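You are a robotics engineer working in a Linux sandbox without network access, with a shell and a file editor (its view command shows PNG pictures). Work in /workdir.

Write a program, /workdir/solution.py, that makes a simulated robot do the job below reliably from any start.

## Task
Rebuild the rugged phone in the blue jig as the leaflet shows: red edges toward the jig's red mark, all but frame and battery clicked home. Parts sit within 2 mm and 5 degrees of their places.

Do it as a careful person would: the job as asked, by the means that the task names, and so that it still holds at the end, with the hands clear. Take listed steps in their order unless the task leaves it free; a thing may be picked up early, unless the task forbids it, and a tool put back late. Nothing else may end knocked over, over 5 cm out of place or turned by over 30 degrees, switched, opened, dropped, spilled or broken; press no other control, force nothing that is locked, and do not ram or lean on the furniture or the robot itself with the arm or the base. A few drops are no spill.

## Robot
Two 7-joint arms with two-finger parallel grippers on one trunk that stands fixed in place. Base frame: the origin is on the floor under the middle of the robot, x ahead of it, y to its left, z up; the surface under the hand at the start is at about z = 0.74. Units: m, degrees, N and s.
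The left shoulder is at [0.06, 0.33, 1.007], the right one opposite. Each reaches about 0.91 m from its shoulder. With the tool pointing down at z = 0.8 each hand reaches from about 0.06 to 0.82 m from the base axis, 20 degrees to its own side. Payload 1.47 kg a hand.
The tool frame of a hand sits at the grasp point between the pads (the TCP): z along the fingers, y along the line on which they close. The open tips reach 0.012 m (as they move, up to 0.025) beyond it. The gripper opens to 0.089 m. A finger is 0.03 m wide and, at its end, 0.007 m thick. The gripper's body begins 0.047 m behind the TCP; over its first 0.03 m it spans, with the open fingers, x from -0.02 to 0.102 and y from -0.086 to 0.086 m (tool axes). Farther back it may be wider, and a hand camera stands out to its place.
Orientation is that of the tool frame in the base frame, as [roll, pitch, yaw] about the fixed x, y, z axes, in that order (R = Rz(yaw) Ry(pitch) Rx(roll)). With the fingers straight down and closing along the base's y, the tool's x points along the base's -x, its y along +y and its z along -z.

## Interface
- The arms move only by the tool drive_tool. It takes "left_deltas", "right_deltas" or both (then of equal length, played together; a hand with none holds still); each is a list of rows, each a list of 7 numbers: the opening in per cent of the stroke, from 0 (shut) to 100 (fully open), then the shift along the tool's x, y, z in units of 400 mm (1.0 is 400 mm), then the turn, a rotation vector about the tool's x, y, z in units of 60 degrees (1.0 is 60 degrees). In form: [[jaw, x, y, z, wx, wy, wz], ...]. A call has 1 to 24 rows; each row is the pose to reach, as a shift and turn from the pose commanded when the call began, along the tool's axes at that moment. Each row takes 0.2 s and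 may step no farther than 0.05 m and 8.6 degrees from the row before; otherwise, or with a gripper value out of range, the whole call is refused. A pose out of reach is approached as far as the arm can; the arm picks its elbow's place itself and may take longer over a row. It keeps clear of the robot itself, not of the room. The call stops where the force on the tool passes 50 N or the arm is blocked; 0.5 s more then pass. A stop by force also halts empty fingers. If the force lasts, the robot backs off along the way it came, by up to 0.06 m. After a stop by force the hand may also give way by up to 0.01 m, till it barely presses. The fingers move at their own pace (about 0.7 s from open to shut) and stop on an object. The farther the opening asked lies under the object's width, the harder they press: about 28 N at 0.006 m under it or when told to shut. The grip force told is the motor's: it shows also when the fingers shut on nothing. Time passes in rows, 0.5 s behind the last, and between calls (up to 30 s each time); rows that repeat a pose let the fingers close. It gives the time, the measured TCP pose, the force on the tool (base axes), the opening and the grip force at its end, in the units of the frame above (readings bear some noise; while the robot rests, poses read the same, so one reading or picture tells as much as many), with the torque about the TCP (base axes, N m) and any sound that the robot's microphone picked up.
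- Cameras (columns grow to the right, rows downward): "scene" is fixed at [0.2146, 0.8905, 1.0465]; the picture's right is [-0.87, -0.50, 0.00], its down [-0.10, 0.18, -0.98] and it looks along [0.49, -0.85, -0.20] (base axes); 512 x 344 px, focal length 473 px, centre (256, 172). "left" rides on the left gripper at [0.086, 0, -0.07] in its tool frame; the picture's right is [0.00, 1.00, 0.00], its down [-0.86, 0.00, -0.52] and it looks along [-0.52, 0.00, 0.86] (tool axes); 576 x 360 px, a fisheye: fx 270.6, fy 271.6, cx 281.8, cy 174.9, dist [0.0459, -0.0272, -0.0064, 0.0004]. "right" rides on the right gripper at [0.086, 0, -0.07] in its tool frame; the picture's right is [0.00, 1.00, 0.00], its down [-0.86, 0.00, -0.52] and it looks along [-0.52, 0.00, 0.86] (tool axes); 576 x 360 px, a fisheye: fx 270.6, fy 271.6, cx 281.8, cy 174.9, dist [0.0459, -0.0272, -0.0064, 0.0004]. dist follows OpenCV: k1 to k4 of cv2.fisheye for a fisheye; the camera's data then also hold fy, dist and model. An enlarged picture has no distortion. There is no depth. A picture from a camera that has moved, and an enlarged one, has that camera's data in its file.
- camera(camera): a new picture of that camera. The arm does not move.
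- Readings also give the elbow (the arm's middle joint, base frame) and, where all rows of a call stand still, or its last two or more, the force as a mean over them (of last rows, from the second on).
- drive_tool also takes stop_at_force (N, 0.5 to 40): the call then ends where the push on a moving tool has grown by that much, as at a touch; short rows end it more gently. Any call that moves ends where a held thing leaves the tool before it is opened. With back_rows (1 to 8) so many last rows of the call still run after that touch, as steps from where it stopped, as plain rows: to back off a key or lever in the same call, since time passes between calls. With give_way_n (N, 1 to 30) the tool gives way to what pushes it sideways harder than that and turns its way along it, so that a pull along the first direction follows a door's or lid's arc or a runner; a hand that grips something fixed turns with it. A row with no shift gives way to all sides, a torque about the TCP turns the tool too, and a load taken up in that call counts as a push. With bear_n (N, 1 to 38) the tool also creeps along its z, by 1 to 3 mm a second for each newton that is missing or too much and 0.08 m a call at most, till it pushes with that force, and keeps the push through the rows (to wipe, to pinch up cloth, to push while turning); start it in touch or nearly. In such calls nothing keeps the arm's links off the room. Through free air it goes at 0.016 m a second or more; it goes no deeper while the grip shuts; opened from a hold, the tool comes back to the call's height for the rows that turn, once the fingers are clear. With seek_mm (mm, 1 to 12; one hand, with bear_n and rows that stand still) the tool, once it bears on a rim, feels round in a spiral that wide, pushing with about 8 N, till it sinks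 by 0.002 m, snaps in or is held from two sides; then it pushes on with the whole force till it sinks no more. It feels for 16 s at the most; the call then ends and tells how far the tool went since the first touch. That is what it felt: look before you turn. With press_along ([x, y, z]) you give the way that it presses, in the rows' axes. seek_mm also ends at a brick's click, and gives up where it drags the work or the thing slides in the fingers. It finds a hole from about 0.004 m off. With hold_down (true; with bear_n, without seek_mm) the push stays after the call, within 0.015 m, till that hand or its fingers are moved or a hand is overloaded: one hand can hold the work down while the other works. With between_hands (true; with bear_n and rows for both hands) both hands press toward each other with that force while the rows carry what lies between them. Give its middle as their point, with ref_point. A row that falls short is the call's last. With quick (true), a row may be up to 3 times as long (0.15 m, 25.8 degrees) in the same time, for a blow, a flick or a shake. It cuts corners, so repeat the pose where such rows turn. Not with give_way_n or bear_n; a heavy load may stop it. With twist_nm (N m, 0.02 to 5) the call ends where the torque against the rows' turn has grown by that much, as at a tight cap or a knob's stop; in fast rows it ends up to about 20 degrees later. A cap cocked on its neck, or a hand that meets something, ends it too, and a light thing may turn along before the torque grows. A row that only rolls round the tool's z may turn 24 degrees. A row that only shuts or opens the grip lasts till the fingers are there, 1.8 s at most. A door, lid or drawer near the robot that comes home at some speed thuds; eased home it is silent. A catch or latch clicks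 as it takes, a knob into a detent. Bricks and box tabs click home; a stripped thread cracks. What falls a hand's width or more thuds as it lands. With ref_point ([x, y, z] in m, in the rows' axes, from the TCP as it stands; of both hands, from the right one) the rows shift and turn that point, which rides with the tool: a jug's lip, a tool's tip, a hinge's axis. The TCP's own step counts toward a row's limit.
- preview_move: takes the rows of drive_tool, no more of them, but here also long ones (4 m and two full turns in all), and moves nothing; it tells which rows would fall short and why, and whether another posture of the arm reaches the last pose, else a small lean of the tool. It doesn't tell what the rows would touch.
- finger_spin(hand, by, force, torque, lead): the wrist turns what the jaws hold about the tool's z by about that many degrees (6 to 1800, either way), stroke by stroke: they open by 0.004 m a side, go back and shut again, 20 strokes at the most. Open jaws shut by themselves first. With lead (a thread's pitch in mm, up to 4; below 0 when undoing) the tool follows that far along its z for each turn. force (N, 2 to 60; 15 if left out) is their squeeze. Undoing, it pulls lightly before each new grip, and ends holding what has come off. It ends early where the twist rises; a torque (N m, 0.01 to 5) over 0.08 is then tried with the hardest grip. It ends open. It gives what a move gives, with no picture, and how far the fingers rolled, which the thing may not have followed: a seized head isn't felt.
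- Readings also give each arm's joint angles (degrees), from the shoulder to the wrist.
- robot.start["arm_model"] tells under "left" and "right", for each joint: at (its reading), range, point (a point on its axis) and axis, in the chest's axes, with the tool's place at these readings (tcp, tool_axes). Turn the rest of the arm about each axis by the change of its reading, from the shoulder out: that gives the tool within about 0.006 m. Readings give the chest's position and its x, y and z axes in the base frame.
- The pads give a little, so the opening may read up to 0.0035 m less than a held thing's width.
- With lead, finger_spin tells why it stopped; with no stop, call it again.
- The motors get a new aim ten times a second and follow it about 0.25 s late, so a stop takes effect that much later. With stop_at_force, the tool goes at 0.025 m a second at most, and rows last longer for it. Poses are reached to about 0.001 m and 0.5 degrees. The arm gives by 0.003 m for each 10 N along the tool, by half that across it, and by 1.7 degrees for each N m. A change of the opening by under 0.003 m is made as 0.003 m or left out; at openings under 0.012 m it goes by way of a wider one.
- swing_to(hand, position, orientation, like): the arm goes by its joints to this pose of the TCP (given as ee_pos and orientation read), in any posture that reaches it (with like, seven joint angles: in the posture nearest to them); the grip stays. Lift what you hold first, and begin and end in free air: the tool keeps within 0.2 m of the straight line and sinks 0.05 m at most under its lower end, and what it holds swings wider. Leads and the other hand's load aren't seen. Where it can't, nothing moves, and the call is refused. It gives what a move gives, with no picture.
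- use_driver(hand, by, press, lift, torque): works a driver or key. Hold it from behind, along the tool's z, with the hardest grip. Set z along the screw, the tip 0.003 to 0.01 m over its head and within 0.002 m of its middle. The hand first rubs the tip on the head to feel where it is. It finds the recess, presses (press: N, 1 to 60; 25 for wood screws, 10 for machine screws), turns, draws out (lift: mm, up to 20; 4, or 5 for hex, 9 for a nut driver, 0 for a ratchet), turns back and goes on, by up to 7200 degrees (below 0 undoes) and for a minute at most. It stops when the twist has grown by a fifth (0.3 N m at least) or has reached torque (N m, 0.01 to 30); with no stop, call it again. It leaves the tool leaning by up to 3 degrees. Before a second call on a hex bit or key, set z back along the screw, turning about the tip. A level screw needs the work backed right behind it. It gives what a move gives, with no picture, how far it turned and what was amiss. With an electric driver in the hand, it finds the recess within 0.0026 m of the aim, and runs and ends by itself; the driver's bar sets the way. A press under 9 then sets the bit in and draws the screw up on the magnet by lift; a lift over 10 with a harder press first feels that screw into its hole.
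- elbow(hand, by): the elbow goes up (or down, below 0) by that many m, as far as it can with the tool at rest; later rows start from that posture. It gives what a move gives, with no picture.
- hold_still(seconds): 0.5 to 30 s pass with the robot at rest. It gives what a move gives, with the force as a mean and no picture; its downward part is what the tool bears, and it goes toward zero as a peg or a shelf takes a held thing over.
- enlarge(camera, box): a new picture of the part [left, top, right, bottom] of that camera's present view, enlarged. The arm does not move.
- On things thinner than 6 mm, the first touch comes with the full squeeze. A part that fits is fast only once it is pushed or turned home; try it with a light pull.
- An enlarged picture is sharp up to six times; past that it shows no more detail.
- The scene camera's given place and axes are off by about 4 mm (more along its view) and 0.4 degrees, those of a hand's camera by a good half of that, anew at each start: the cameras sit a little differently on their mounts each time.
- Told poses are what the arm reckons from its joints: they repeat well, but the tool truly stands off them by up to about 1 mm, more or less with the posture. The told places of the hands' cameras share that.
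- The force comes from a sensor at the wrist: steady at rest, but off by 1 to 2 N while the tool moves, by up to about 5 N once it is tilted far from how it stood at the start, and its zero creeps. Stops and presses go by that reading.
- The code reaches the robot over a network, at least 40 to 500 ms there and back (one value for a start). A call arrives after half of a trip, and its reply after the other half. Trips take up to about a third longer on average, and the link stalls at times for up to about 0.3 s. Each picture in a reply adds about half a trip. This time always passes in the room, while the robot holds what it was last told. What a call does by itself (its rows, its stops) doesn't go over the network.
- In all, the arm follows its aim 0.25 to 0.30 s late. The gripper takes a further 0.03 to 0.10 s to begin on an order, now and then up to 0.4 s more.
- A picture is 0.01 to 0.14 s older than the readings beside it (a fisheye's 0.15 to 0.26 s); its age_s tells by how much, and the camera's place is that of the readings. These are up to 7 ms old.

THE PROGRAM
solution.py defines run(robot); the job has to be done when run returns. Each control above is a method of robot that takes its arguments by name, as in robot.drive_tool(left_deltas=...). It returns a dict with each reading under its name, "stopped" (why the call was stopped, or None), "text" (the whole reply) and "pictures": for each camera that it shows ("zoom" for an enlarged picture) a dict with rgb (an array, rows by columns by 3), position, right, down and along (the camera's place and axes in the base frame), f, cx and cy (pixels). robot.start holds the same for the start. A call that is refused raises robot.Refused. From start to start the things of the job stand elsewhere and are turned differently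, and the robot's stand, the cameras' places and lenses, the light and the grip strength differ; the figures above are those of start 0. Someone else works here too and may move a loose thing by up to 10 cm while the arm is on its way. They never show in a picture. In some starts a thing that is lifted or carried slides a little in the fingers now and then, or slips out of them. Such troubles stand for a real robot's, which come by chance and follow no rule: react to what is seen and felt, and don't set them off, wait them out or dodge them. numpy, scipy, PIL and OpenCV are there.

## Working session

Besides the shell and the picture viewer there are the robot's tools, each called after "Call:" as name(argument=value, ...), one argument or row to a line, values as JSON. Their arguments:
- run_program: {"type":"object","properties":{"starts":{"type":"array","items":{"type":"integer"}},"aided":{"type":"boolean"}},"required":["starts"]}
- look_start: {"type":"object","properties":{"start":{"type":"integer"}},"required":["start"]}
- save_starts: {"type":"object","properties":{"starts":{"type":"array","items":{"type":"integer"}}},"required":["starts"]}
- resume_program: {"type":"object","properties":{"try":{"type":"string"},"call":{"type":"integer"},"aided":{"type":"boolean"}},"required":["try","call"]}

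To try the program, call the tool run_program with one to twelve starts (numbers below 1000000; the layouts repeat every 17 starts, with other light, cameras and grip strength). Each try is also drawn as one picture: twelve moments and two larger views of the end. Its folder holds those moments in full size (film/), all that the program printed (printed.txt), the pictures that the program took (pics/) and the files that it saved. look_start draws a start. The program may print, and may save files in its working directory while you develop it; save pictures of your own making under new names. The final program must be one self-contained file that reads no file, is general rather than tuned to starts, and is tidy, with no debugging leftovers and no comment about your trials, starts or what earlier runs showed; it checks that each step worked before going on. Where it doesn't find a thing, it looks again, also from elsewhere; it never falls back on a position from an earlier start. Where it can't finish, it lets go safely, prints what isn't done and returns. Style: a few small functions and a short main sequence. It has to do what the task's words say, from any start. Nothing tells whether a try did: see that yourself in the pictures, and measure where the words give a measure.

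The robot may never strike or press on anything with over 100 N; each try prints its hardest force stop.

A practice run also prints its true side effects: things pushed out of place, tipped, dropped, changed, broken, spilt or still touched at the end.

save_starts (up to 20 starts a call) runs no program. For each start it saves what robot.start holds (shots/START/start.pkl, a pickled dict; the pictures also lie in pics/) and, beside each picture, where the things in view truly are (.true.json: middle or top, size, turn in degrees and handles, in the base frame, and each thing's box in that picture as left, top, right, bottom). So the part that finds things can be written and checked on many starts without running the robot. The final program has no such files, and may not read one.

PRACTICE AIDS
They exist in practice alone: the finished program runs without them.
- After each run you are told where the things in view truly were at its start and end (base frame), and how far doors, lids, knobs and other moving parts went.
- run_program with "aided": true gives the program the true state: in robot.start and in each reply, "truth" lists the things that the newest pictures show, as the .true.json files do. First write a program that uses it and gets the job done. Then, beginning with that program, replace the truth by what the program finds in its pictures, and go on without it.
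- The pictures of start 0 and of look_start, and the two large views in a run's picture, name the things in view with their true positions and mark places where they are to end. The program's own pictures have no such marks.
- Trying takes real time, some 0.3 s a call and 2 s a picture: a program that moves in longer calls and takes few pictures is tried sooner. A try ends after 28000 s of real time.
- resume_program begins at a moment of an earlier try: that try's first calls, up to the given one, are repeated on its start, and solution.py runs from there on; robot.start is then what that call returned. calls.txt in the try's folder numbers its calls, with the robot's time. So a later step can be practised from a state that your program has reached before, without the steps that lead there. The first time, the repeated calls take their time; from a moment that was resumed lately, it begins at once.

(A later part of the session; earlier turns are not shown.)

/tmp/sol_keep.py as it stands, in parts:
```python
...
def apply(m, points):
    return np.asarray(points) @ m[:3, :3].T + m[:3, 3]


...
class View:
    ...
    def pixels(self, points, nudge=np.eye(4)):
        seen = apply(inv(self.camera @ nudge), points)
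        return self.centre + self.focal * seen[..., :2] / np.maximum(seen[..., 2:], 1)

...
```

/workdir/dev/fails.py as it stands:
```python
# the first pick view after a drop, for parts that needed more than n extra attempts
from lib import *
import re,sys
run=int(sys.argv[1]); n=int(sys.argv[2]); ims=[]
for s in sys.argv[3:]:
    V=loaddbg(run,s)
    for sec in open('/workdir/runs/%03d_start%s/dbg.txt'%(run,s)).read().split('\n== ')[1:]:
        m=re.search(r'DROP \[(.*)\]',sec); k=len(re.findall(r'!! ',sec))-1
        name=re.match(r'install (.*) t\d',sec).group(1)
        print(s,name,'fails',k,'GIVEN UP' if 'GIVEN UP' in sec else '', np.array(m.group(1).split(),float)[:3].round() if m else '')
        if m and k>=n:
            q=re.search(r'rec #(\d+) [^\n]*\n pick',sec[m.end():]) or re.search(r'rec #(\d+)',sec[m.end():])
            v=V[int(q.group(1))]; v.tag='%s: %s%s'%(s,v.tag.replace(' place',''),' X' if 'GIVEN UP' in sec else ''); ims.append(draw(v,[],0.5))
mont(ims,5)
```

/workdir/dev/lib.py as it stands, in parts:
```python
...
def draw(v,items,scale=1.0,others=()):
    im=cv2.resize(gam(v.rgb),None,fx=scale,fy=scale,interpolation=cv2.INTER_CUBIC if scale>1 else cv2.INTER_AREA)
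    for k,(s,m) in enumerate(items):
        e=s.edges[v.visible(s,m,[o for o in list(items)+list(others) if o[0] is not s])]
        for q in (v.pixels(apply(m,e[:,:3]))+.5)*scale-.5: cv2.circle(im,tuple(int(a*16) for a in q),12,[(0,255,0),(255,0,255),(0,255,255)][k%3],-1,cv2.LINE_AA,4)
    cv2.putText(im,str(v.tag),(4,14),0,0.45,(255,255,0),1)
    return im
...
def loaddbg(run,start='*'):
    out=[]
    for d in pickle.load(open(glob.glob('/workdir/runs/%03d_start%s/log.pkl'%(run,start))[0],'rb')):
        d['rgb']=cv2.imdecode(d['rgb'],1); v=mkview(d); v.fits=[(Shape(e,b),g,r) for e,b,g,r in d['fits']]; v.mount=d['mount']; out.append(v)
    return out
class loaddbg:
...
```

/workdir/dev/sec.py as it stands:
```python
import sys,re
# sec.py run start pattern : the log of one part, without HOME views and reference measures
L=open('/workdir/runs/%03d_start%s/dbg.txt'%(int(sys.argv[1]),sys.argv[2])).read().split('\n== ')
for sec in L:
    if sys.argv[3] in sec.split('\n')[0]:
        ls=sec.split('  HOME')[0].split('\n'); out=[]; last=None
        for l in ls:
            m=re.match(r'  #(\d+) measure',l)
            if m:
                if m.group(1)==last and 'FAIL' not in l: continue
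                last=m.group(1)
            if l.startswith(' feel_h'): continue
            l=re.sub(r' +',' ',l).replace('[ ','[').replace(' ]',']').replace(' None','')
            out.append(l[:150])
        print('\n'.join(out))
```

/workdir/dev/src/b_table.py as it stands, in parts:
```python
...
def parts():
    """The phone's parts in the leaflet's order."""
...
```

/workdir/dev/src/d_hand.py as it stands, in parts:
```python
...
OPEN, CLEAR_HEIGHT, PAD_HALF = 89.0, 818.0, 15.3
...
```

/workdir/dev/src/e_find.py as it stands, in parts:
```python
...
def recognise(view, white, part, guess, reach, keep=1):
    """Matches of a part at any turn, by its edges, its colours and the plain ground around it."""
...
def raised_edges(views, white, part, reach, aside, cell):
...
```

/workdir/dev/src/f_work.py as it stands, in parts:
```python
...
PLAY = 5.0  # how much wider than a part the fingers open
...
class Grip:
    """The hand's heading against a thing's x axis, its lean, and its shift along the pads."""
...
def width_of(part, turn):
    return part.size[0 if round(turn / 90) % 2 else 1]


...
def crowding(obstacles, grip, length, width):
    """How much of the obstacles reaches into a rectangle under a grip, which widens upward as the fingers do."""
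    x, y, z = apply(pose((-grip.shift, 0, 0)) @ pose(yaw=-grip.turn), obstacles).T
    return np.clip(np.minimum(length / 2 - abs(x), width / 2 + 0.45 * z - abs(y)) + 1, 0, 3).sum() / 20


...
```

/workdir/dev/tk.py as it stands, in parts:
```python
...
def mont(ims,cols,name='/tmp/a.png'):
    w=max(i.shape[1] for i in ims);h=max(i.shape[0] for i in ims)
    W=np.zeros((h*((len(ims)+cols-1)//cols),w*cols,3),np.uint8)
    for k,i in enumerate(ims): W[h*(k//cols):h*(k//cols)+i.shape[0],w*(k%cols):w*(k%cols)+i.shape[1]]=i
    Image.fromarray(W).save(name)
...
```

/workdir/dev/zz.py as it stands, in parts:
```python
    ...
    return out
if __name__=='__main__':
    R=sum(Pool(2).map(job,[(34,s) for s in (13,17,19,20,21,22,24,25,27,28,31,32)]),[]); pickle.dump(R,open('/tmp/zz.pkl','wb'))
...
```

Call:
run_program(
  starts=[34,6,13],
  aided=true,
)

```text
start 34: the program ran to its end; ended at 5302 s after 2749 calls; force stops 1, the hardest at 50 N; side effects: none; picture: runs/044_start34/film.png
truly, at the start (base frame, m): screen frame middle [0.678, 0.17, 0.744], turned -92.0 degrees; thick battery middle [0.71, 0.03, 0.755], turned -89.0 degrees; logic board middle [0.535, 0.027, 0.753], turned -89.0 degrees; charging board middle [0.62, 0.028, 0.753], turned -89.0 degrees; main camera middle [0.56, 0.428, 0.754], turned -97.0 degrees; wide camera middle [0.554, 0.376, 0.754], turned -97.0 degrees; earpiece middle [0.615, 0.421, 0.754], turned -97.0 degrees; large shield middle [0.609, 0.369, 0.753], turned -97.0 degrees; small shield middle [0.671, 0.414, 0.753], turned -97.0 degrees; loudspeaker middle [0.665, 0.363, 0.754], turned -97.0 degrees; back shell middle [0.779, 0.19, 0.747], turned -95.0 degrees; lens cover middle [0.72, 0.356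, 0.753], turned -97.0 degrees; finger sensor middle [0.782, 0.401, 0.753], turned -97.0 degrees; card hatch middle [0.776, 0.349, 0.753], turned -97.0 degrees; microscope head middle [0.614, -0.085, 0.8], turned -90.0 degrees; stage clip middle [0.374, -0.17, 0.759], turned 180.0 degrees
truly, at the end (base frame, m): screen frame middle [0.576, 0.209, 0.756], turned -90.0 degrees; thick battery middle [0.576, 0.198, 0.762], turned -90.0 degrees; logic board middle [0.576, 0.253, 0.761], turned -90.0 degrees; charging board middle [0.576, 0.154, 0.761], turned -90.0 degrees; main camera middle [0.608, 0.317, 0.747], turned -101.0 degrees; earpiece middle [0.594, 0.332, 0.743], turned -70.0 degrees; large shield middle [0.587, 0.241, 0.764], turned -90.0 degrees; small shield middle [0.561, 0.241, 0.764], turned -90.0 degrees; loudspeaker middle [0.654, 0.268, 0.743], turned 67.0 degrees; back shell middle [0.576, 0.209, 0.765], turned -90.0 degrees; lens cover middle [0.582, 0.266, 0.774], turned -90.0 degrees; finger sensor middle [0.576, 0.235, 0.774], turned -92.0 degrees; card hatch middle [0.576, 0.163, 0.774], turned -90.0 degrees; eyepiece middle [0.39, -0.274, 0.765], turned -90.0 degrees; eyepiece middle [0.39, -0.334, 0.765], turned -90.0 degrees; screw pot middle [0.556, 0.497, 0.752], turned -90.0 degrees
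wide camera: the fingers met something
earpiece: it is not where it was seen
earpiece: it is not where it was seen
earpiece: it is not where it was seen
earpiece: it is not where it was seen
earpiece: it is not where it was seen
main camera: it is not where it was seen
main camera: it is not where it was seen
main camera: it is not where it was seen
main camera: it is not where it was seen
main camera: it is not where it was seen
main camera: it is not where it was seen
main camera: it is not where it was seen
vibration motor: it is not where it was seen
vibration motor: it is not where it was seen
vibration motor: it is not where it was seen
vibration motor: it is not where it was seen
vibration motor: it is not where it was seen
vibration motor: it is not where it was seen
vibration motor: it is not where it was seen
loudspeaker: it is not where it was seen
loudspeaker: it is not where it was seen
loudspeaker: it is not where it was seen
loudspeaker: it is not where it was seen
loudspeaker: it is not where it was seen

start 6: the program ran to its end; ended at 6718 s after 3574 calls; force stops 0; side effects: none; picture: runs/044_start6/film.png
truly, at the start (base frame, m): screen frame middle [0.418, 0.213, 0.744], turned 59.0 degrees; thick battery middle [0.671, 0.028, 0.755], turned -89.0 degrees; logic board middle [0.496, 0.025, 0.753], turned -89.0 degrees; charging board middle [0.581, 0.026, 0.753], turned -89.0 degrees; main camera middle [0.487, 0.429, 0.754], turned -91.0 degrees; wide camera middle [0.487, 0.377, 0.754], turned -91.0 degrees; earpiece middle [0.543, 0.428, 0.754], turned -91.0 degrees; large shield middle [0.543, 0.376, 0.753], turned -91.0 degrees; small shield middle [0.599, 0.428, 0.753], turned -91.0 degrees; loudspeaker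 middle [0.599, 0.376, 0.754], turned -91.0 degrees; back shell middle [0.712, 0.249, 0.747], turned -95.0 degrees; lens cover middle [0.655, 0.375, 0.753], turned -91.0 degrees; finger sensor middle [0.711, 0.426, 0.753], turned -91.0 degrees; card hatch middle [0.711, 0.374, 0.753], turned -91.0 degrees; microscope head middle [0.564, -0.085, 0.8], turned -90.0 degrees; narrow parts board middle [0.586, 0.026, 0.745], turned -89.0 degrees
truly, at the end (base frame, m): screen frame middle [0.525, 0.21, 0.756], turned -90.0 degrees; thick battery middle [0.525, 0.2, 0.762], turned -90.0 degrees; logic board middle [0.525, 0.254, 0.761], turned -90.0 degrees; charging board middle [0.525, 0.155, 0.761], turned -90.0 degrees; main camera middle [0.541, 0.438, 0.751], turned -77.0 degrees; wide camera middle [0.486, 0.338, 0.745], turned -175.0 degrees; earpiece middle [0.51, 0.425, 0.747], turned -149.0 degrees; large shield middle [0.536, 0.242, 0.764], turned -90.0 degrees; small shield middle [0.601, 0.47, 0.746], turned -149.0 degrees; loudspeaker middle [0.582, 0.184, 0.743], turned -92.0 degrees; back shell middle [0.525, 0.21, 0.765], turned -90.0 degrees; lens cover middle [0.55, 0.336, 0.742], turned 87.0 degrees; finger sensor middle [0.546, 0.244, 0.778], turned -179.0 degrees; card hatch middle [0.525, 0.164, 0.774], turned -90.0 degrees; eyepiece middle [0.34, -0.274, 0.765], turned -90.0 degrees; eyepiece middle [0.34, -0.334, 0.765], turned -90.0 degrees
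wide camera: it is not where it was seen
wide camera: it is not where it was seen
wide camera: it is not where it was seen
wide camera: it is not where it was seen
wide camera: it is not where it was seen
wide camera: it is not where it was seen
wide camera: it is not where it was seen
earpiece: it is not where it was seen
earpiece: it is not where it was seen
earpiece: it is not where it was seen
earpiece: it is not where it was seen
earpiece: it is not where it was seen
main camera: it is not where it was seen
main camera: it is not where it was seen
main camera: it is not where it was seen
main camera: it is not where it was seen
main camera: it is not where it was seen
main camera: it is not where it was seen
main camera: it is not where it was seen
large shield: the fingers met something
small shield: the fingers met something
small shield: the fingers met something
small shield: the fingers met something
small shield: it is not where it was seen
loudspeaker: it was not gripped
loudspeaker: its top was not felt
loudspeaker: its top was not felt
loudspeaker: its top was not felt
loudspeaker: its top was not felt
loudspeaker: its top was not felt
loudspeaker: its top was not felt
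loudspeaker: its top was not felt
loudspeaker: its top was not felt
loudspeaker: its top was not felt
loudspeaker: its top was not felt
loudspeaker: its top was not felt
loudspeaker: its top was not felt
lens cover: its top was not felt
lens cover: its top was not felt
lens cover: it is not where it was seen
lens cover: it is not where it was seen
lens cover: it is not where it was seen
lens cover: it is not where it was seen
lens cover: it is not where it was seen
finger sensor: its top was not felt
finger sensor: its top was not felt
finger sensor: its top was not felt
finger sensor: its top was not felt
finger sensor: its top was not felt
finger sensor: its top was not felt
finger sensor: its top was not felt
card hatch: the fingers met something
card hatch: it was not gripped
card hatch: it was not gripped

start 13: the program ran to its end; ended at 1359 s after 734 calls; force stops 0; side effects: none; picture: runs/044_start13/film.png
truly, at the start (base frame, m): screen frame middle [0.636, 0.182, 0.744], turned -93.0 degrees; thick battery middle [0.616, 0.034, 0.755], turned -89.0 degrees; logic board middle [0.441, 0.03, 0.753], turned -89.0 degrees; charging board middle [0.526, 0.032, 0.753], turned -89.0 degrees; main camera middle [0.491, 0.395, 0.754], turned -83.0 degrees; wide camera middle [0.497, 0.344, 0.754], turned -83.0 degrees; earpiece middle [0.546, 0.403, 0.754], turned -83.0 degrees; large shield middle [0.553, 0.351, 0.753], turned -83.0 degrees; small shield middle [0.602, 0.41, 0.753], turned -83.0 degrees; loudspeaker middle [0.609, 0.358, 0.754], turned -83.0 degrees; vibration motor middle [0.657, 0.417, 0.754], turned -83.0 degrees; back shell middle [0.732, 0.2, 0.747], turned -92.0 degrees; lens cover middle [0.664, 0.365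, 0.753], turned -83.0 degrees; finger sensor middle [0.713, 0.424, 0.753], turned -83.0 degrees; card hatch middle [0.72, 0.372, 0.753], turned -83.0 degrees; microscope head middle [0.564, -0.085, 0.8], turned -90.0 degrees
truly, at the end (base frame, m): screen frame middle [0.525, 0.21, 0.756], turned -90.0 degrees; thick battery middle [0.616, 0.034, 0.755], turned -89.0 degrees; logic board middle [0.525, 0.254, 0.761], turned -90.0 degrees; charging board middle [0.525, 0.155, 0.761], turned -90.0 degrees; main camera middle [0.491, 0.395, 0.754], turned -83.0 degrees; wide camera middle [0.497, 0.344, 0.754], turned -83.0 degrees; earpiece middle [0.546, 0.403, 0.754], turned -83.0 degrees; large shield middle [0.553, 0.351, 0.753], turned -83.0 degrees; small shield middle [0.602, 0.41, 0.753], turned -83.0 degrees; loudspeaker middle [0.609, 0.358, 0.754], turned -83.0 degrees; vibration motor middle [0.657, 0.417, 0.754], turned -83.0 degrees; back shell middle [0.732, 0.2, 0.747], turned -92.0 degrees; lens cover middle [0.664, 0.365, 0.753], turned -83.0 degrees; finger sensor middle [0.713, 0.424, 0.753], turned -83.0 degrees; card hatch middle [0.72, 0.372, 0.753], turned -83.0 degrees; screw pot middle [0.506, 0.497, 0.752], turned -90.0 degrees
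charging board: it slipped from the fingers
charging board: it was not gripped
charging board: it was not gripped
charging board: it was not gripped
charging board: it was not gripped
charging board: the hand was stopped on its way
charging board: it was not gripped
charging board: it was not gripped
charging board: it was not gripped
charging board: it was not gripped
charging board: it was not gripped
charging board: it was not gripped
charging board: it was not gripped
charging board: the hand was stopped on its way
Stopped: no way was found to deal with the charging board. Not fitted: charging board, wide camera, earpiece, main camera, large shield, small shield, vibration motor, loudspeaker, thick battery, back shell, lens cover, finger sensor, card hatch.
```

```bash
cd /workdir; python dev/sec.py 044 13 "charging board" | cut -c1-190 | head -70
```

```text
install charging board t262 J [-99. -56. 100. 123. 64. 64. 57.]
 rec all 0.58 [527. 32. 751. 89.]
 rec #34 0.67 [527. 32. 751. 90.]
 pick charging board t275 J [-58. -48. 83. 122. 47. 43. 5.] Grip(turn=0.0, lean=0.0, shift=0.0)
 t289 [526.9 31.9 779.6 90.3 -0. 0.2] F [0.1 0.5 0.9] w0.0 touch
 z 750.80
 #35 measure [525.96 33.67 750.62 90.72 0.1 0.] d [1.63 1.08 -0.18 0.65] 0.63 0.88
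 held [-0.23 0. -22.18 0. -0. 0.] w50.0
 place charging board t299 J [-91. -64. 106. 103. 67. 70. 84.]
 #36 measure [524.05 157.22 766.45 89.4 -0.66 -0.08] d [1.28 0.37 0.03 -0.41] 0.53 0.68
 miss 1.52 [1.14 0.84 9.34 -0.47 -0.64 -0.08]
 t310 [525.4 156. 783.4 90.4 -0. 0.2] F [-0.4 1.8 0.7] w50.0 touch
 #37 measure [525.02 157.11 761.26 89.91 -0.77 -0.19] d [0.06 -0.08 0. -0.09] 0.58 0.70
 miss 0.46 [0.33 -0.24 4.17 0.23 -0.75 -0.2]
 t316 [525.4 156.3 783.2 90.3 -0. 0.2] F [-0.2 0.1 1.3] w50.0 touch
 #38 measure [524.96 157.26 761.06 89.89 -0.99 -0.19] d [-0.14 0.06 0. 0.08] 0.57 0.69
 miss 0.73 [0.65 -0.2 3.98 0.19 -0.98 -0.19]
 t321 [526.6 156.1 786.5 90.3 -0. 0.1] F [0.4 0.3 7.6] w39.2 heard: snap touch
!! charging board: it slipped from the fingers
 rec #39 0.59 [524. 155. 756. 91.]
 loosen charging board t326 J [-54. -43. 72. 135. 50. 38. -11.]
 rec #40 0.57 [526. 155. 756. 91.]
 rec #41 0.52 [524. 155. 756. 91.]
 stereo #41 1184 0/0:31 0/-11:23 0/11:18 90/0:0 90/-11:1 90/11:5
 stage charging board t332 J [-67. -35. 77. 130. 48. 35. -18.] Grip(turn=270.0, lean=0.0, shift=0)
 pick charging board t335 J [-31. -62. 50. 156. 52. 49. -16.] Grip(turn=270.0, lean=0.0, shift=0)
 t349 [524.3 154.7 786.5 0.7 0.1 -0.3] F [0.1 0.2 0.9] w0.0 touch
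 z 757.70
 #43 measure [525.73 156.46 757.64 89.94 0.02 -0.11] d [1.62 -1.32 -0.06 -0.66] 0.68 0.89
 t356 [525.9 156.2 781.9 0.2 -0. 0.2] F [-1. 0.4 5.6] w30.8 touch
 t358 [527.5 156. 785.8 0.2 0.2 0.1] F [-0.4 0.6 6.7] w18.8
!! charging board: it was not gripped
 rec #44 0.60 [526. 155. 758. 91.]
 loosen charging board t362 J [-54. -41. 72. 134. 48. 38. -10.]
 rec #45 0.57 [526. 155. 758. 89.]
 rec #46 0.53 [525. 155. 758. 89.]
 stereo #46 1313 0/0:18 0/-11:18 0/11:9 90/0:1 90/-11:2 90/11:1
 stage charging board t367 J [-67. -33. 77. 130. 45. 34. -16.] Grip(turn=270.0, lean=0.0, shift=-11.5)
 pick charging board t371 J [-30. -61. 50. 156. 50. 48. -14.] Grip(turn=270.0, lean=0.0, shift=-11.5)
 t385 [514.3 155.4 786.4 0.9 -0. 0.1] F [-0.2 0.3 0.7] w0.0 touch
 z 757.60
 #48 measure [526.21 156.72 757.53 89.95 0.01 -0.1] d [1.51 -0.51 -0.07 -0.79] 0.66 0.94
 t391 [515.2 157.1 782.7 0.4 -0. 0.2] F [0.1 0.3 0.6] w30.8 touch
 t393 [516. 156.7 785.8 0.4 0.1 0.1] F [-0.7 0.4 5.8] w18.8
!! charging board: it was not gripped
 rec #49 0.60 [526. 156. 758. 91.]
 loosen charging board t397 J [-53. -40. 71. 134. 46. 37. -8.]
 rec #50 0.57 [526. 155. 758. 89.]
 rec #51 0.54 [525. 156. 758. 89.]
 stereo #51 2004 0/0:16 0/-11:100 0/11:4 90/0:53 90/-11:46 90/11:48
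 stage charging board t402 J [-65. -30. 76. 130. 42. 32. -14.] Grip(turn=0.0, lean=0.0, shift=11.5)
 pick charging board t406 J [-29. -60. 49. 156. 49. 47. -13.] Grip(turn=0.0, lean=0.0, shift=11.5)
 t420 [525.6 168.7 786.8 91.1 0.2 0.] F [0.1 0.5 1.] w0.0 touch
 z 758.00
 #53 measure [524.6 157.46 757.9 89.86 0.05 -0.02] d [1.37 0.97 -0.1 -0.89] 0.65 0.87
 t430 [526.2 168.9 785. 90. -0.5 0.1] F [-1.2 0.9 9.7] w44.8 the held thing left the tool; the commanded pose is now the measured o
!! charging board: it was not gripped
 rec #54 0.59 [525. 156. 758. 91.]
 loosen charging board t435 J [-54. -41. 71. 134. 47. 37. -10.]
 rec #55 0.55 [526. 155. 758. 89.]
 rec #56 0.56 [524. 156. 758. 89.]
 stereo #56 2459 0/0:34 0/-11:152 0/11:12 90/0:87 90/-11:70 90/11:81
 shove charging board t440 J [-66. -33. 76. 130. 45. 33. -16.] Grip(turn=0.0, lean=0.0, shift=11.5)
 t454 [524.3 167.4 787. 90.5 0.2 0.] F [0.2 0.5 0.8] w0.0 touch
 z 758.20
 #57 measure [524. 157.36 758.07 89.66 0.07 -0.01] d [1.16 0.58 -0.13 -1.] 0.26 0.47
 drag charging board t457 J [-94. -56. 104. 118. 64. 64. 69.] Grip(turn=0.0, lean=0.0, shift=11.5)
 t466 [524.5 169.4 786.8 89.7 0.2 -0.1] F [0.2 0.7 1.3] w0.0 touch
 z 758.00
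 t468 [524.4 169.4 786.7 89.7 0.1 -0.1] F [-1.3 0.7 7.2] w0.0
```

```bash
cd /workdir/dev; python fails.py 44 0 34 6
```

```text
34 jig fails -1  
34 screen frame fails -1  
34 logic board fails -1  
34 charging board fails -1  
34 wide camera fails 1  [103.  10.  -8.]
34 earpiece fails 6 GIVEN UP [105.  -1.  -8.]
34 main camera fails 8 GIVEN UP [ 74. -11.  -1.]
34 large shield fails 0  [138. -31.  -8.]
34 small shield fails 0  [146. -58.  -8.]
34 vibration motor fails 8 GIVEN UP [ 159. -111.   -8.]
34 loudspeaker fails 6 GIVEN UP [ 79. -53.  -8.]
34 thick battery fails -1  
34 back shell fails -1  
34 lens cover fails 0  [57. -6. 19.]
34 finger sensor fails 0  [-25. 141.  -8.]
34 card hatch fails 0  [  7. -51.  -8.]
6 jig fails -1  
6 screen frame fails -1  
6 logic board fails -1  
6 charging board fails -1  
6 wide camera fails 8 GIVEN UP [119.  23.  -8.]
6 earpiece fails 6 GIVEN UP [127.   1.  -8.]
6 main camera fails 8 GIVEN UP [140.  12.  -8.]
6 large shield fails 1  [-42. 152.  -8.]
6 small shield fails 5 GIVEN UP [199. -63.  -8.]
6 vibration motor fails 0  [118. -63.  -8.]
6 loudspeaker fails 14 GIVEN UP [-55. -11.   9.]
6 thick battery fails -1  
6 back shell fails -1  
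6 lens cover fails 8 GIVEN UP [ 77. -21.   4.]
6 finger sensor fails 8 GIVEN UP [26. -0. 19.]
6 card hatch fails 3  [ 179. -159.   -8.]
```

View /tmp/a.png

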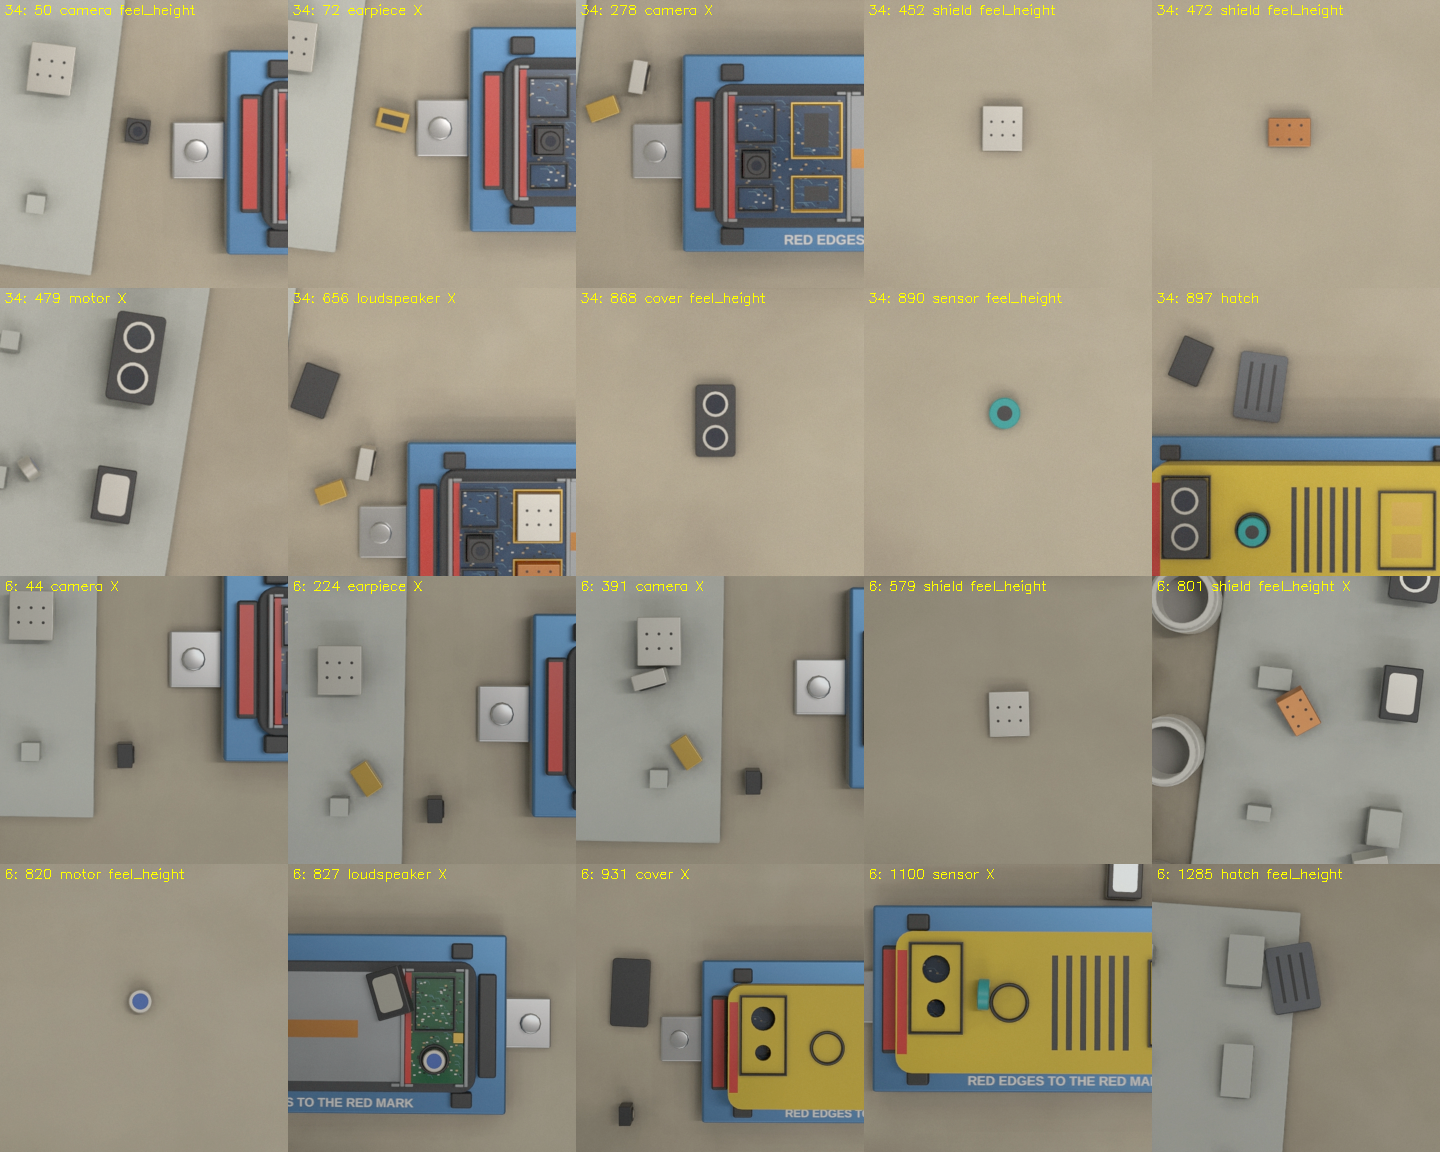

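```bash
cd /workdir; for d in runs/0{1,2,3,4}*_start*; do [ -f $d/dbg.txt ] || continue; grep -q DROP $d/dbg.txt && continue; awk -v d=${d#runs/} '/^== install/{p=$3" "$4} /^ (pick|place|press|stage)/{s=$1} /held thing left/{print d,p,s,$0} /slipped/{print d,p,s,"SLIPPED"}' $d/dbg.txt | cut -c1-130; done; echo; for d in runs/0{1,2,3,4}*_start*; do [ -f $d/dbg.txt ] || continue; grep -q DROP $d/dbg.txt && continue; echo -n "${d#runs/}:$(grep -c '^ place' $d/dbg.txt) "; done
```

```text
020_start4 logic board place     t196 [524.7 253.2 797.1  89.7  -0.    0.1] F [-0.1, 0.2, 0.4] w44.1 [] stopped in row 8 (left han
020_start4 logic board pick     t263 [526.1 253.8 783.4  88.3  -0.2   0.2] F [0.0, 0.3, 0.2] w52.8 [] stopped in row 5 (left hand)
025_start14 thick battery pick     t1183 [806.1  19.  818.4   1.6  32.5  -1.5] F [0.6, 0.4, 0.0] w49.1 [] the held thing left the 
028_start13 screen frame place     t107 [636.5 182.6 818.   86.9  -0.    0. ] F [ 0.   0.1 -0.2] w53.2 the held thing left the too
033_start1 thick battery place     t701 [437.2 181.4 804.8  89.   -0.2   0.2] F [-0.1 -0.1 -0.8] w42.4 the held thing left the too
033_start12 screen frame place     t113 [663.7 217.4 793.1  22.5   0.1  -0.2] F [ 0.1  0.5 -0.1] w52.8 the held thing left the too
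033_start12 screen frame place     t142 [624.5 210.  793.5  90.5  -0.   -0.1] F [0.2 0.5 0.7] w53.2 the held thing left the tool; 
034_start31 card hatch place     t1405 [478.6 177.9 809.6  91.2  -0.1   0.1] F [ 1.5  0.  -0.1] w27.2 the held thing left the tool
040_start2 thick battery pick     t971 [698.3  59.5 792.2   1.1  20.3  -0. ] F [-1.1  0.8  1.7] w48.8 the held thing left the tool
040_start2 thick battery place     t1082 [465.6 187.5 791.4  89.8  -0.3   0.3] F [0.  1.  0.7] w42.9 the held thing left the tool;
040_start23 main camera pick     t506 [488.1 429.5 790.1  -0.9   0.3  -0.1] F [-0.3  0.2 -0.3] w7.2 the held thing left the tool; 
040_start23 small shield place     t699 [562.8 350.1 791.5 -90.7  -0.    0.2] F [ 0.   0.5 -0.1] w4.0 the held thing left the tool
040_start37 screen frame pick     t138 [629.3 201.4 774.7  88.   -0.    0.1] F [-0.1  0.1  0.2] w53.2 the held thing left the tool
040_start37 screen frame place     t176 [560.5 206.2 789.6  89.7  -0.   -0.2] F [-0.6  0.   0.2] w52.8 the held thing left the too
040_start37 thick battery place     t1043 [635.4 100.3 792.   96.8   0.1   0. ] F [ 0.  -0.6  0.6] w42.7 the held thing left the t
040_start37 thick battery place     t1186 [424.6 190.4 791.1  90.5  -0.3   0.2] F [-0.2 -0.4  0.4] w43.0 the held thing left the t
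040_start37 back shell place     t1292 [674.4 197.  790.5  98.9  -0.3  -0.2] F [-0.4 -0.2  0.2] w53.2 the held thing left the tool
040_start5 large shield place     t574 [590.6 422.9 791.9 -93.4  -0.    0.2] F [ 0.4  0.2 -0.3] w13.1 the held thing left the tool
040_start5 thick battery place     t926 [429.2 228.5 791.5  86.2  -0.2   0. ] F [ 0.   0.2 -0.2] w42.5 the held thing left the too
044_start13 charging board place SLIPPED
044_start13 charging board pick     t430 [526.2 168.9 785.   90.   -0.5   0.1] F [-1.2  0.9  9.7] w44.8 the held thing left the to
044_start13 charging board pick     t602 [525.4 168.9 815.9  89.9  -0.1   0.1] F [0.2 0.  0.4] w42.8 the held thing left the tool;
044_start13 charging board pick     t808 [526.3 157.1 786.1  89.9   0.1   0. ] F [-0.5 -0.4  9.5] w41.6 the held thing left the to
044_start13 charging board pick     t969 [526.5 157.1 785.7  89.9  -0.2  -0.1] F [-2.2 -0.3  9.1] w43.2 the held thing left the to
044_start13 charging board pick     t1102 [526.2 169.2 784.6  89.6  -0.4   0.1] F [-2.2  0.5 12.6] w44.0 the held thing left the t
044_start13 charging board pick     t1355 [524.3 158.2 809.   90.   -0.3   0.1] F [-0.2  0.4  0.5] w43.2 the held thing left the t

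020_start4:4 021_start4:0 022_start4:1 023_start4:0 024_start4:4 025_start14:18 025_start4:15 027_start14:0 028_start13:20 028_start14:19 033_start1:16 033_start12:17 033_start13:5 033_start16:15 033_start6:15 033_start9:15 034_start13:19 034_start17:15 034_start19:15 034_start20:15 034_start21:15 034_start22:15 034_start24:15 034_start25:15 034_start27:15 034_start28:15 034_start31:16 034_start32:15 039_start13:0 039_start16:0 039_start3:0 039_start4:0 039_start6:0 040_start15:15 040_start18:15 040_start2:16 040_start23:8 040_start26:15 040_start29:15 040_start30:15 040_start33:15 040_start34:0 040_start37:19 040_start41:0 040_start5:17 044_start13:3 
```

```bash
cd /workdir; for d in runs/03[6-9]*_start* runs/044*; do [ -f $d/dbg.txt ] || continue;  awk -v d=${d#runs/} '/^== install/{p=$3" "$4} /^ (pick|place|press|stage)/{s=$1} /held thing left/{print d,p,s,$0}' $d/dbg.txt | cut -c1-120; done | head -40; grep -h "^EXP" runs/039*/dbg.txt | awk '{k=$3" "$4; n[k]++; if($5<0.5) f[k]++} END{for(k in n) print k,n[k],f[k]+0}';  grep -h "^EXP" runs/039*/dbg.txt | awk '{k=$2; n[k]++; if($5<0.5) f[k]++} END{for(k in n) print k,n[k],f[k]+0}'
```

```text
036_start13 charging board pick     t518 [528.3 226.4 786.2 -57.1  -0.2  -0.3] F [0.2 0.6 0.4] w42.8 the held thing left
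036_start3 charging board pick     t512 [562.3 104.2 768.  113.8  -0.1  -0.8] F [-1.7  0.3  6.4] w43.2 the held thing le
037_start0 thick battery pick     t2025 [424.5 180.6 799.   -1.8   0.2  -0.2] F [ 0.9 -0.5  0.6] w48.4 the held thing le
037_start0 back shell pick     t2903 [588.  204.6 790.9  84.9   0.1  -0.3] F [ 0.8 -0.4  0.1] w52.7 the held thing left 
037_start0 back shell pick     t2952 [579.9 210.  792.9  89.8  -0.2  -0.4] F [ 0.5 -0.5  4.4] w53.6 the held thing left 
037_start13 large shield pick     t1900 [539.2 353.8 789.5 -82.9  -0.3  -0.1] F [-0.3  0.2  0.3] w12.4 the held thing le
037_start13 thick battery pick     t2682 [617.7  33.6 790.6  91.7  -0.2   0.1] F [0.3 0.7 0.3] w43.2 the held thing left
038_start0 small shield pick     t2287 [464.8 239.4 799.9   3.4   0.8   0.2] F [ 0.6 -0.4  0.9] w11.2 the held thing lef
044_start13 charging board pick     t430 [526.2 168.9 785.   90.   -0.5   0.1] F [-1.2  0.9  9.7] w44.8 the held thing l
044_start13 charging board pick     t602 [525.4 168.9 815.9  89.9  -0.1   0.1] F [0.2 0.  0.4] w42.8 the held thing left
044_start13 charging board pick     t808 [526.3 157.1 786.1  89.9   0.1   0. ] F [-0.5 -0.4  9.5] w41.6 the held thing l
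044_start13 charging board pick     t969 [526.5 157.1 785.7  89.9  -0.2  -0.1] F [-2.2 -0.3  9.1] w43.2 the held thing l
044_start13 charging board pick     t1102 [526.2 169.2 784.6  89.6  -0.4   0.1] F [-2.2  0.5 12.6] w44.0 the held thing 
044_start13 charging board pick     t1355 [524.3 158.2 809.   90.   -0.3   0.1] F [-0.2  0.4  0.5] w43.2 the held thing 
25 0 20 12
8 0 19 14
8 1 20 8
vibration_motor 8 2
loudspeaker 6 4
large_shield 6 5
earpiece 6 4
finger_sensor 6 4
main_camera 6 3
small_shield 5 4
lens_cover 5 3
wide_camera 6 4
card_hatch 5 1
```

```bash
cd /workdir; python dev/sec.py 044 34 "earpiece" | cut -c1-160 | head -42; python dev/sec.py 044 6 "loudspeaker" | cut -c1-160 | head -50
```

```text
install earpiece t766 J [-122. -36. 124. 115. 39. 50. 71.]
 rec all 0.68 [615. 421. 751. 79.]
 rec #70 0.86 [616. 421. 751. 83.]
 pick earpiece t778 J [-110. 20. 102. 129. -30. 26. 11.] Grip(turn=-90, lean=0.0, shift=0.0)
 t791 [615.8 420.9 781.5 -6.5 0.1 0.] F [0.4 -0.3 0.4] w0.0 touch
 z 751.60
 #71 measure [615.9 420.11 751.6 82.84 -0. -0.] d [-0.69 -0.43 -0. -0.57] 0.78 0.85
 held [0.33 0. -26.5 90. -0. 0.] w12.8
 place earpiece t802 J [-50. 42. 48. 104. -40. 52. 9.]
 DROP [105. -0.67 -8. -6.91 -0. -0.]
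!! earpiece: DROP
 rec #72 0.78 [578. 329. 744. 77.]
 loosen earpiece t810 J [-118. 21. 121. 136. -40. 29. 31.]
 rec #73 0.76 [578. 329. 744. 76.]
 rec #74 0.67 [578. 330. 744. 76.]
 stereo #74 9167 0/0:91 0/-11:151 0/11:139 90/0:182 90/-11:111 90/11:190
 shove earpiece t815 J [-100. 16. 95. 126. -28. 26. 14.] Grip(turn=-90, lean=0.0, shift=11.5)
 t831 [589.9 326.3 770.4 -12.7 0.1 0.1] F [0.3 -0.6 0.4] w0.0 touch
 z 740.50
 #75 measure [578.89 328.84 740.48 76.15 -0. 0.01] d [0.02 -0.41 -0.02 -0.98] 0.85 0.96
 drag earpiece t834 J [-47. 40. 52. 112. -42. 49. 16.] Grip(turn=-90, lean=0.0, shift=11.5)
 t842 [589.9 325.8 770.6 -13.8 -0. 0.1] F [-0.1 -0.6 0.3] w0.0 touch
 z 740.70
 t844 [590.1 325.8 770.4 -13.8 -0.1 0.1] F [-2.5 -0.1 6.8] w0.0
 rec #76 0.15 [609. 300. 741. 1.]
 rec all 0.24 [671. 426. 751. 0.] | 0.20 [684. 513. 751. 166.] | 0.19 [634. -60. 751. 0.] | 0.18 [625. 512. 751. 151.] | 0.17 [843. 449. 751. 174.]
 rec #93 0.13 [671. 424. 751. 4.]
 rec #94 0.17 [684. 512. 751. 171.]
 rec #95 0.16 [649. -58. 751. -85.]
 rec #96 0.24 [624. 512. 751. 165.]
 rec #97 0.26 [843. 447. 751. 179.]
 loosen earpiece t922 J [-97. 40. 93. 120. -56. 40. 24.]
 rec #98 0.06 [609. 302. 741. 0.]
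 rec #99 0.06 [610. 300. 741. 10.]
 stereo #99 7789 0/0:79 0/-11:166 0/11:52 90/0:83 90/-11:253 90/11:28
 shove earpiece t928 J [-91. 31. 95. 124. -54. 36. 34.] Grip(turn=-90, lean=0.0, shift=-11.5)
 t941 [609.1 311.6 776.8 -88.8 -0. 0.1] F [-0.1 -0.5 0.7] w0.0 touch
 z 746.90
 #100 measure FAILED 0.06 0.15
!! earpiece: it is not where it was seen
 rec #101 0.14 [592. 327. 747. 89.]
 rec all 0.21 [563. 513. 751. 151.] | 0.18 [685. 515. 751. 159.] | 0.17 [799. 513. 751. 174.] | 0.16 [651. 638. 751. 71.] | 0.13 [547. 598. 751. 151.]
install loudspeaker t4051 J [-118. -22. 138. 124. 22. 41. 95.]
 rec all 0.81 [591. 430. 751. 85.]
 rec #825 0.92 [591. 430. 751. 83.]
 pick loudspeaker t4064 J [-120. 23. 109. 132. -32. 27. 10.] Grip(turn=-90, lean=0.0, shift=0.0)
 t4078 [590.6 430.5 781.6 -6.6 0.1 0.3] F [0.2 0.3 -0.1] w0.0 touch
 z 751.30
 #826 measure [591.55 429.78 751.24 83.73 -0. 0.] d [0.1 -0.74 -0.06 0.24] 0.68 0.76
 held [0. 0. -26.46 90. -0. 0.] w15.9
 place loudspeaker t4088 J [-55. 39. 49. 110. -39. 50. 9.]
 DROP [-54.68 -11.09 9.31 -0.25 -0.01 0.]
!! loudspeaker: DROP
 rec #827 0.44 [540. 178. 761. 108.]
 rec all 0.49 [590. 428. 751. 85.] | 0.49 [540. 178. 751. 107.] | 0.41 [526. 113. 751. 89.] | 0.40 [525. 313. 751. 89.] | 0.37 [536. 438. 751. 85.]
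 rec #844 0.39 [591. 430. 751. 83.]
 rec #845 0.61 [540. 178. 751. 106.]
 rec #846 0.38 [526. 110. 751. 91.]
 rec #847 0.34 [526. 312. 751. 91.]
 rec #848 0.34 [536. 437. 751. 83.]
 loosen loudspeaker t4168 J [-42. -19. 27. 141. 34. 29. -40.]
 rec #849 0.35 [541. 179. 751. 110.]
 rec #850 0.52 [538. 176. 751. 107.]
 stereo #850 2984 0/0:19 0/-11:64 0/11:2 90/0:26 90/-11:22 90/11:63
 stage loudspeaker t4174 J [-60. -20. 70. 132. 26. 26. -7.] Grip(turn=0, lean=0.0, shift=11.5)
 pick loudspeaker t4177 J [-23. -56. 45. 157. 42. 42. -9.] Grip(turn=0, lean=0.0, shift=11.5)
 t4190 [536.9 189.4 791.8 105.7 -0. -0.1] F [0.4 0.3 0.] w0.0 touch
 z 761.50
 #852 measure [540.68 175.9 759.28 107.03 -12.86 -0.92] d [-2.43 -0.23 -2.22 1.3] 0.26 0.41
 t4198 [535.9 194. 785.8 107.1 -12.5 -1.1] F [-0.1 0.3 0.3] w26.6 touch
 t4200 [536.3 193.7 787.9 107. -12.8 -1.2] F [-0.9 0.4 3.6] w14.8
!! loudspeaker: it was not gripped
 rec #853 0.51 [544. 179. 759. 103.]
 rec all 0.47 [543. 178. 751. 102.] | 0.42 [591. 429. 751. 89.] | 0.40 [528. 312. 751. 89.] | 0.39 [535. 437. 751. 80.] | 0.37 [528. 106. 751. 89.]
 rec #870 0.61 [544. 179. 751. 104.]
 rec #871 0.38 [591. 430. 751. 82.]
 rec #872 0.34 [525. 312. 751. 91.]
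 rec #873 0.35 [536. 437. 751. 85.]
 rec #874 0.38 [526. 110. 751. 91.]
 loosen loudspeaker t4277 J [-54. -50. 75. 131. 54. 43. -7.]
 rec #875 0.43 [545. 178. 759. 105.]
 rec #876 0.48 [544. 179. 759. 105.]
 stereo #876 2723 0/0:58 0/-11:95 0/11:4 90/0:52 90/-11:21 90/11:84
 shove loudspeaker t4282 J [-72. -35. 78. 128. 51. 36. -24.] Grip(turn=-90, lean=0.0, shift=11.5)
 t4296 [556. 181.4 791.4 13.1 0.3 0.3] F [0.3 0.1 -0.1] w0.0 touch
 z 761.10
 #877 measure [544.02 177.36 758.65 104.15 -11.61 0.58] d [-1.48 0.31 -2.45 0.93] 0.32 0.40
 drag loudspeaker t4299 J [-105. -46. 113. 113. 52. 58. -4.] Grip(turn=-90, lean=0.0, shift=11.5)
 t4307 [555.2 180.1 791.5 14.3 -0.1 0.1] F [0.3 0.1 -0.3] w0.0 touch
 z 761.20
 t4308 [555.4 180. 791. 14.3 -0.2 0.1] F [-1.9 0.1 5.9] w0.0
 rec #878 0.56 [582. 185. 761. 89.]
```

```bash
cd /workdir/dev; cat > st.py <<'EOF'
from lib import *
import sys
def stereo(run,start,i):
    V=loaddbg(run,start); name,at,white=V.L[i]['stereo']; part=[p for p in parts() if p.name==name][0]; part.at=at
    return [V[i-1],V[i]],white,part
def show(run,start,i):
    views,white,part=stereo(run,start,i)
    r=raised_edges(views,white,part,part.radius+36,55,0.4); at=recognise(views[0],white,part,part.at,6)[0][1]
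    im=draw(views[0],[],360/views[0].rgb.shape[1]); k=360/views[0].rgb.shape[1]
    for q,z in zip(views[0].pixels(apply(at,r))*k,r[:,2]):
        cv2.circle(im,tuple(int(a) for a in q),0,(255,0,0) if z>9 else (255,0,255) if z>5.5 else (0,0,255),-1)
    cv2.putText(im,' '.join('%.0f'%crowding(r,Grip(t,shift=s),2*PAD_HALF,width_of(part,t)+PLAY+14) for t in (0,90) for s in (0,-11.5,11.5)),(4,350),0,0.5,(0,255,0),1)
    return im
if __name__=='__main__':
    run=int(sys.argv[1]); ims=[]
    for s in sys.argv[2:]:
        V=loaddbg(run,s); seen=set()
        for i,d in enumerate(V.L):
            if 'stereo' in d and d['stereo'][0] not in seen:
                seen.add(d['stereo'][0]); ims.append(show(run,s,i))
    mont(ims,5)
EOF
python st.py 44 34 6 13
```

```text
(no output)
```

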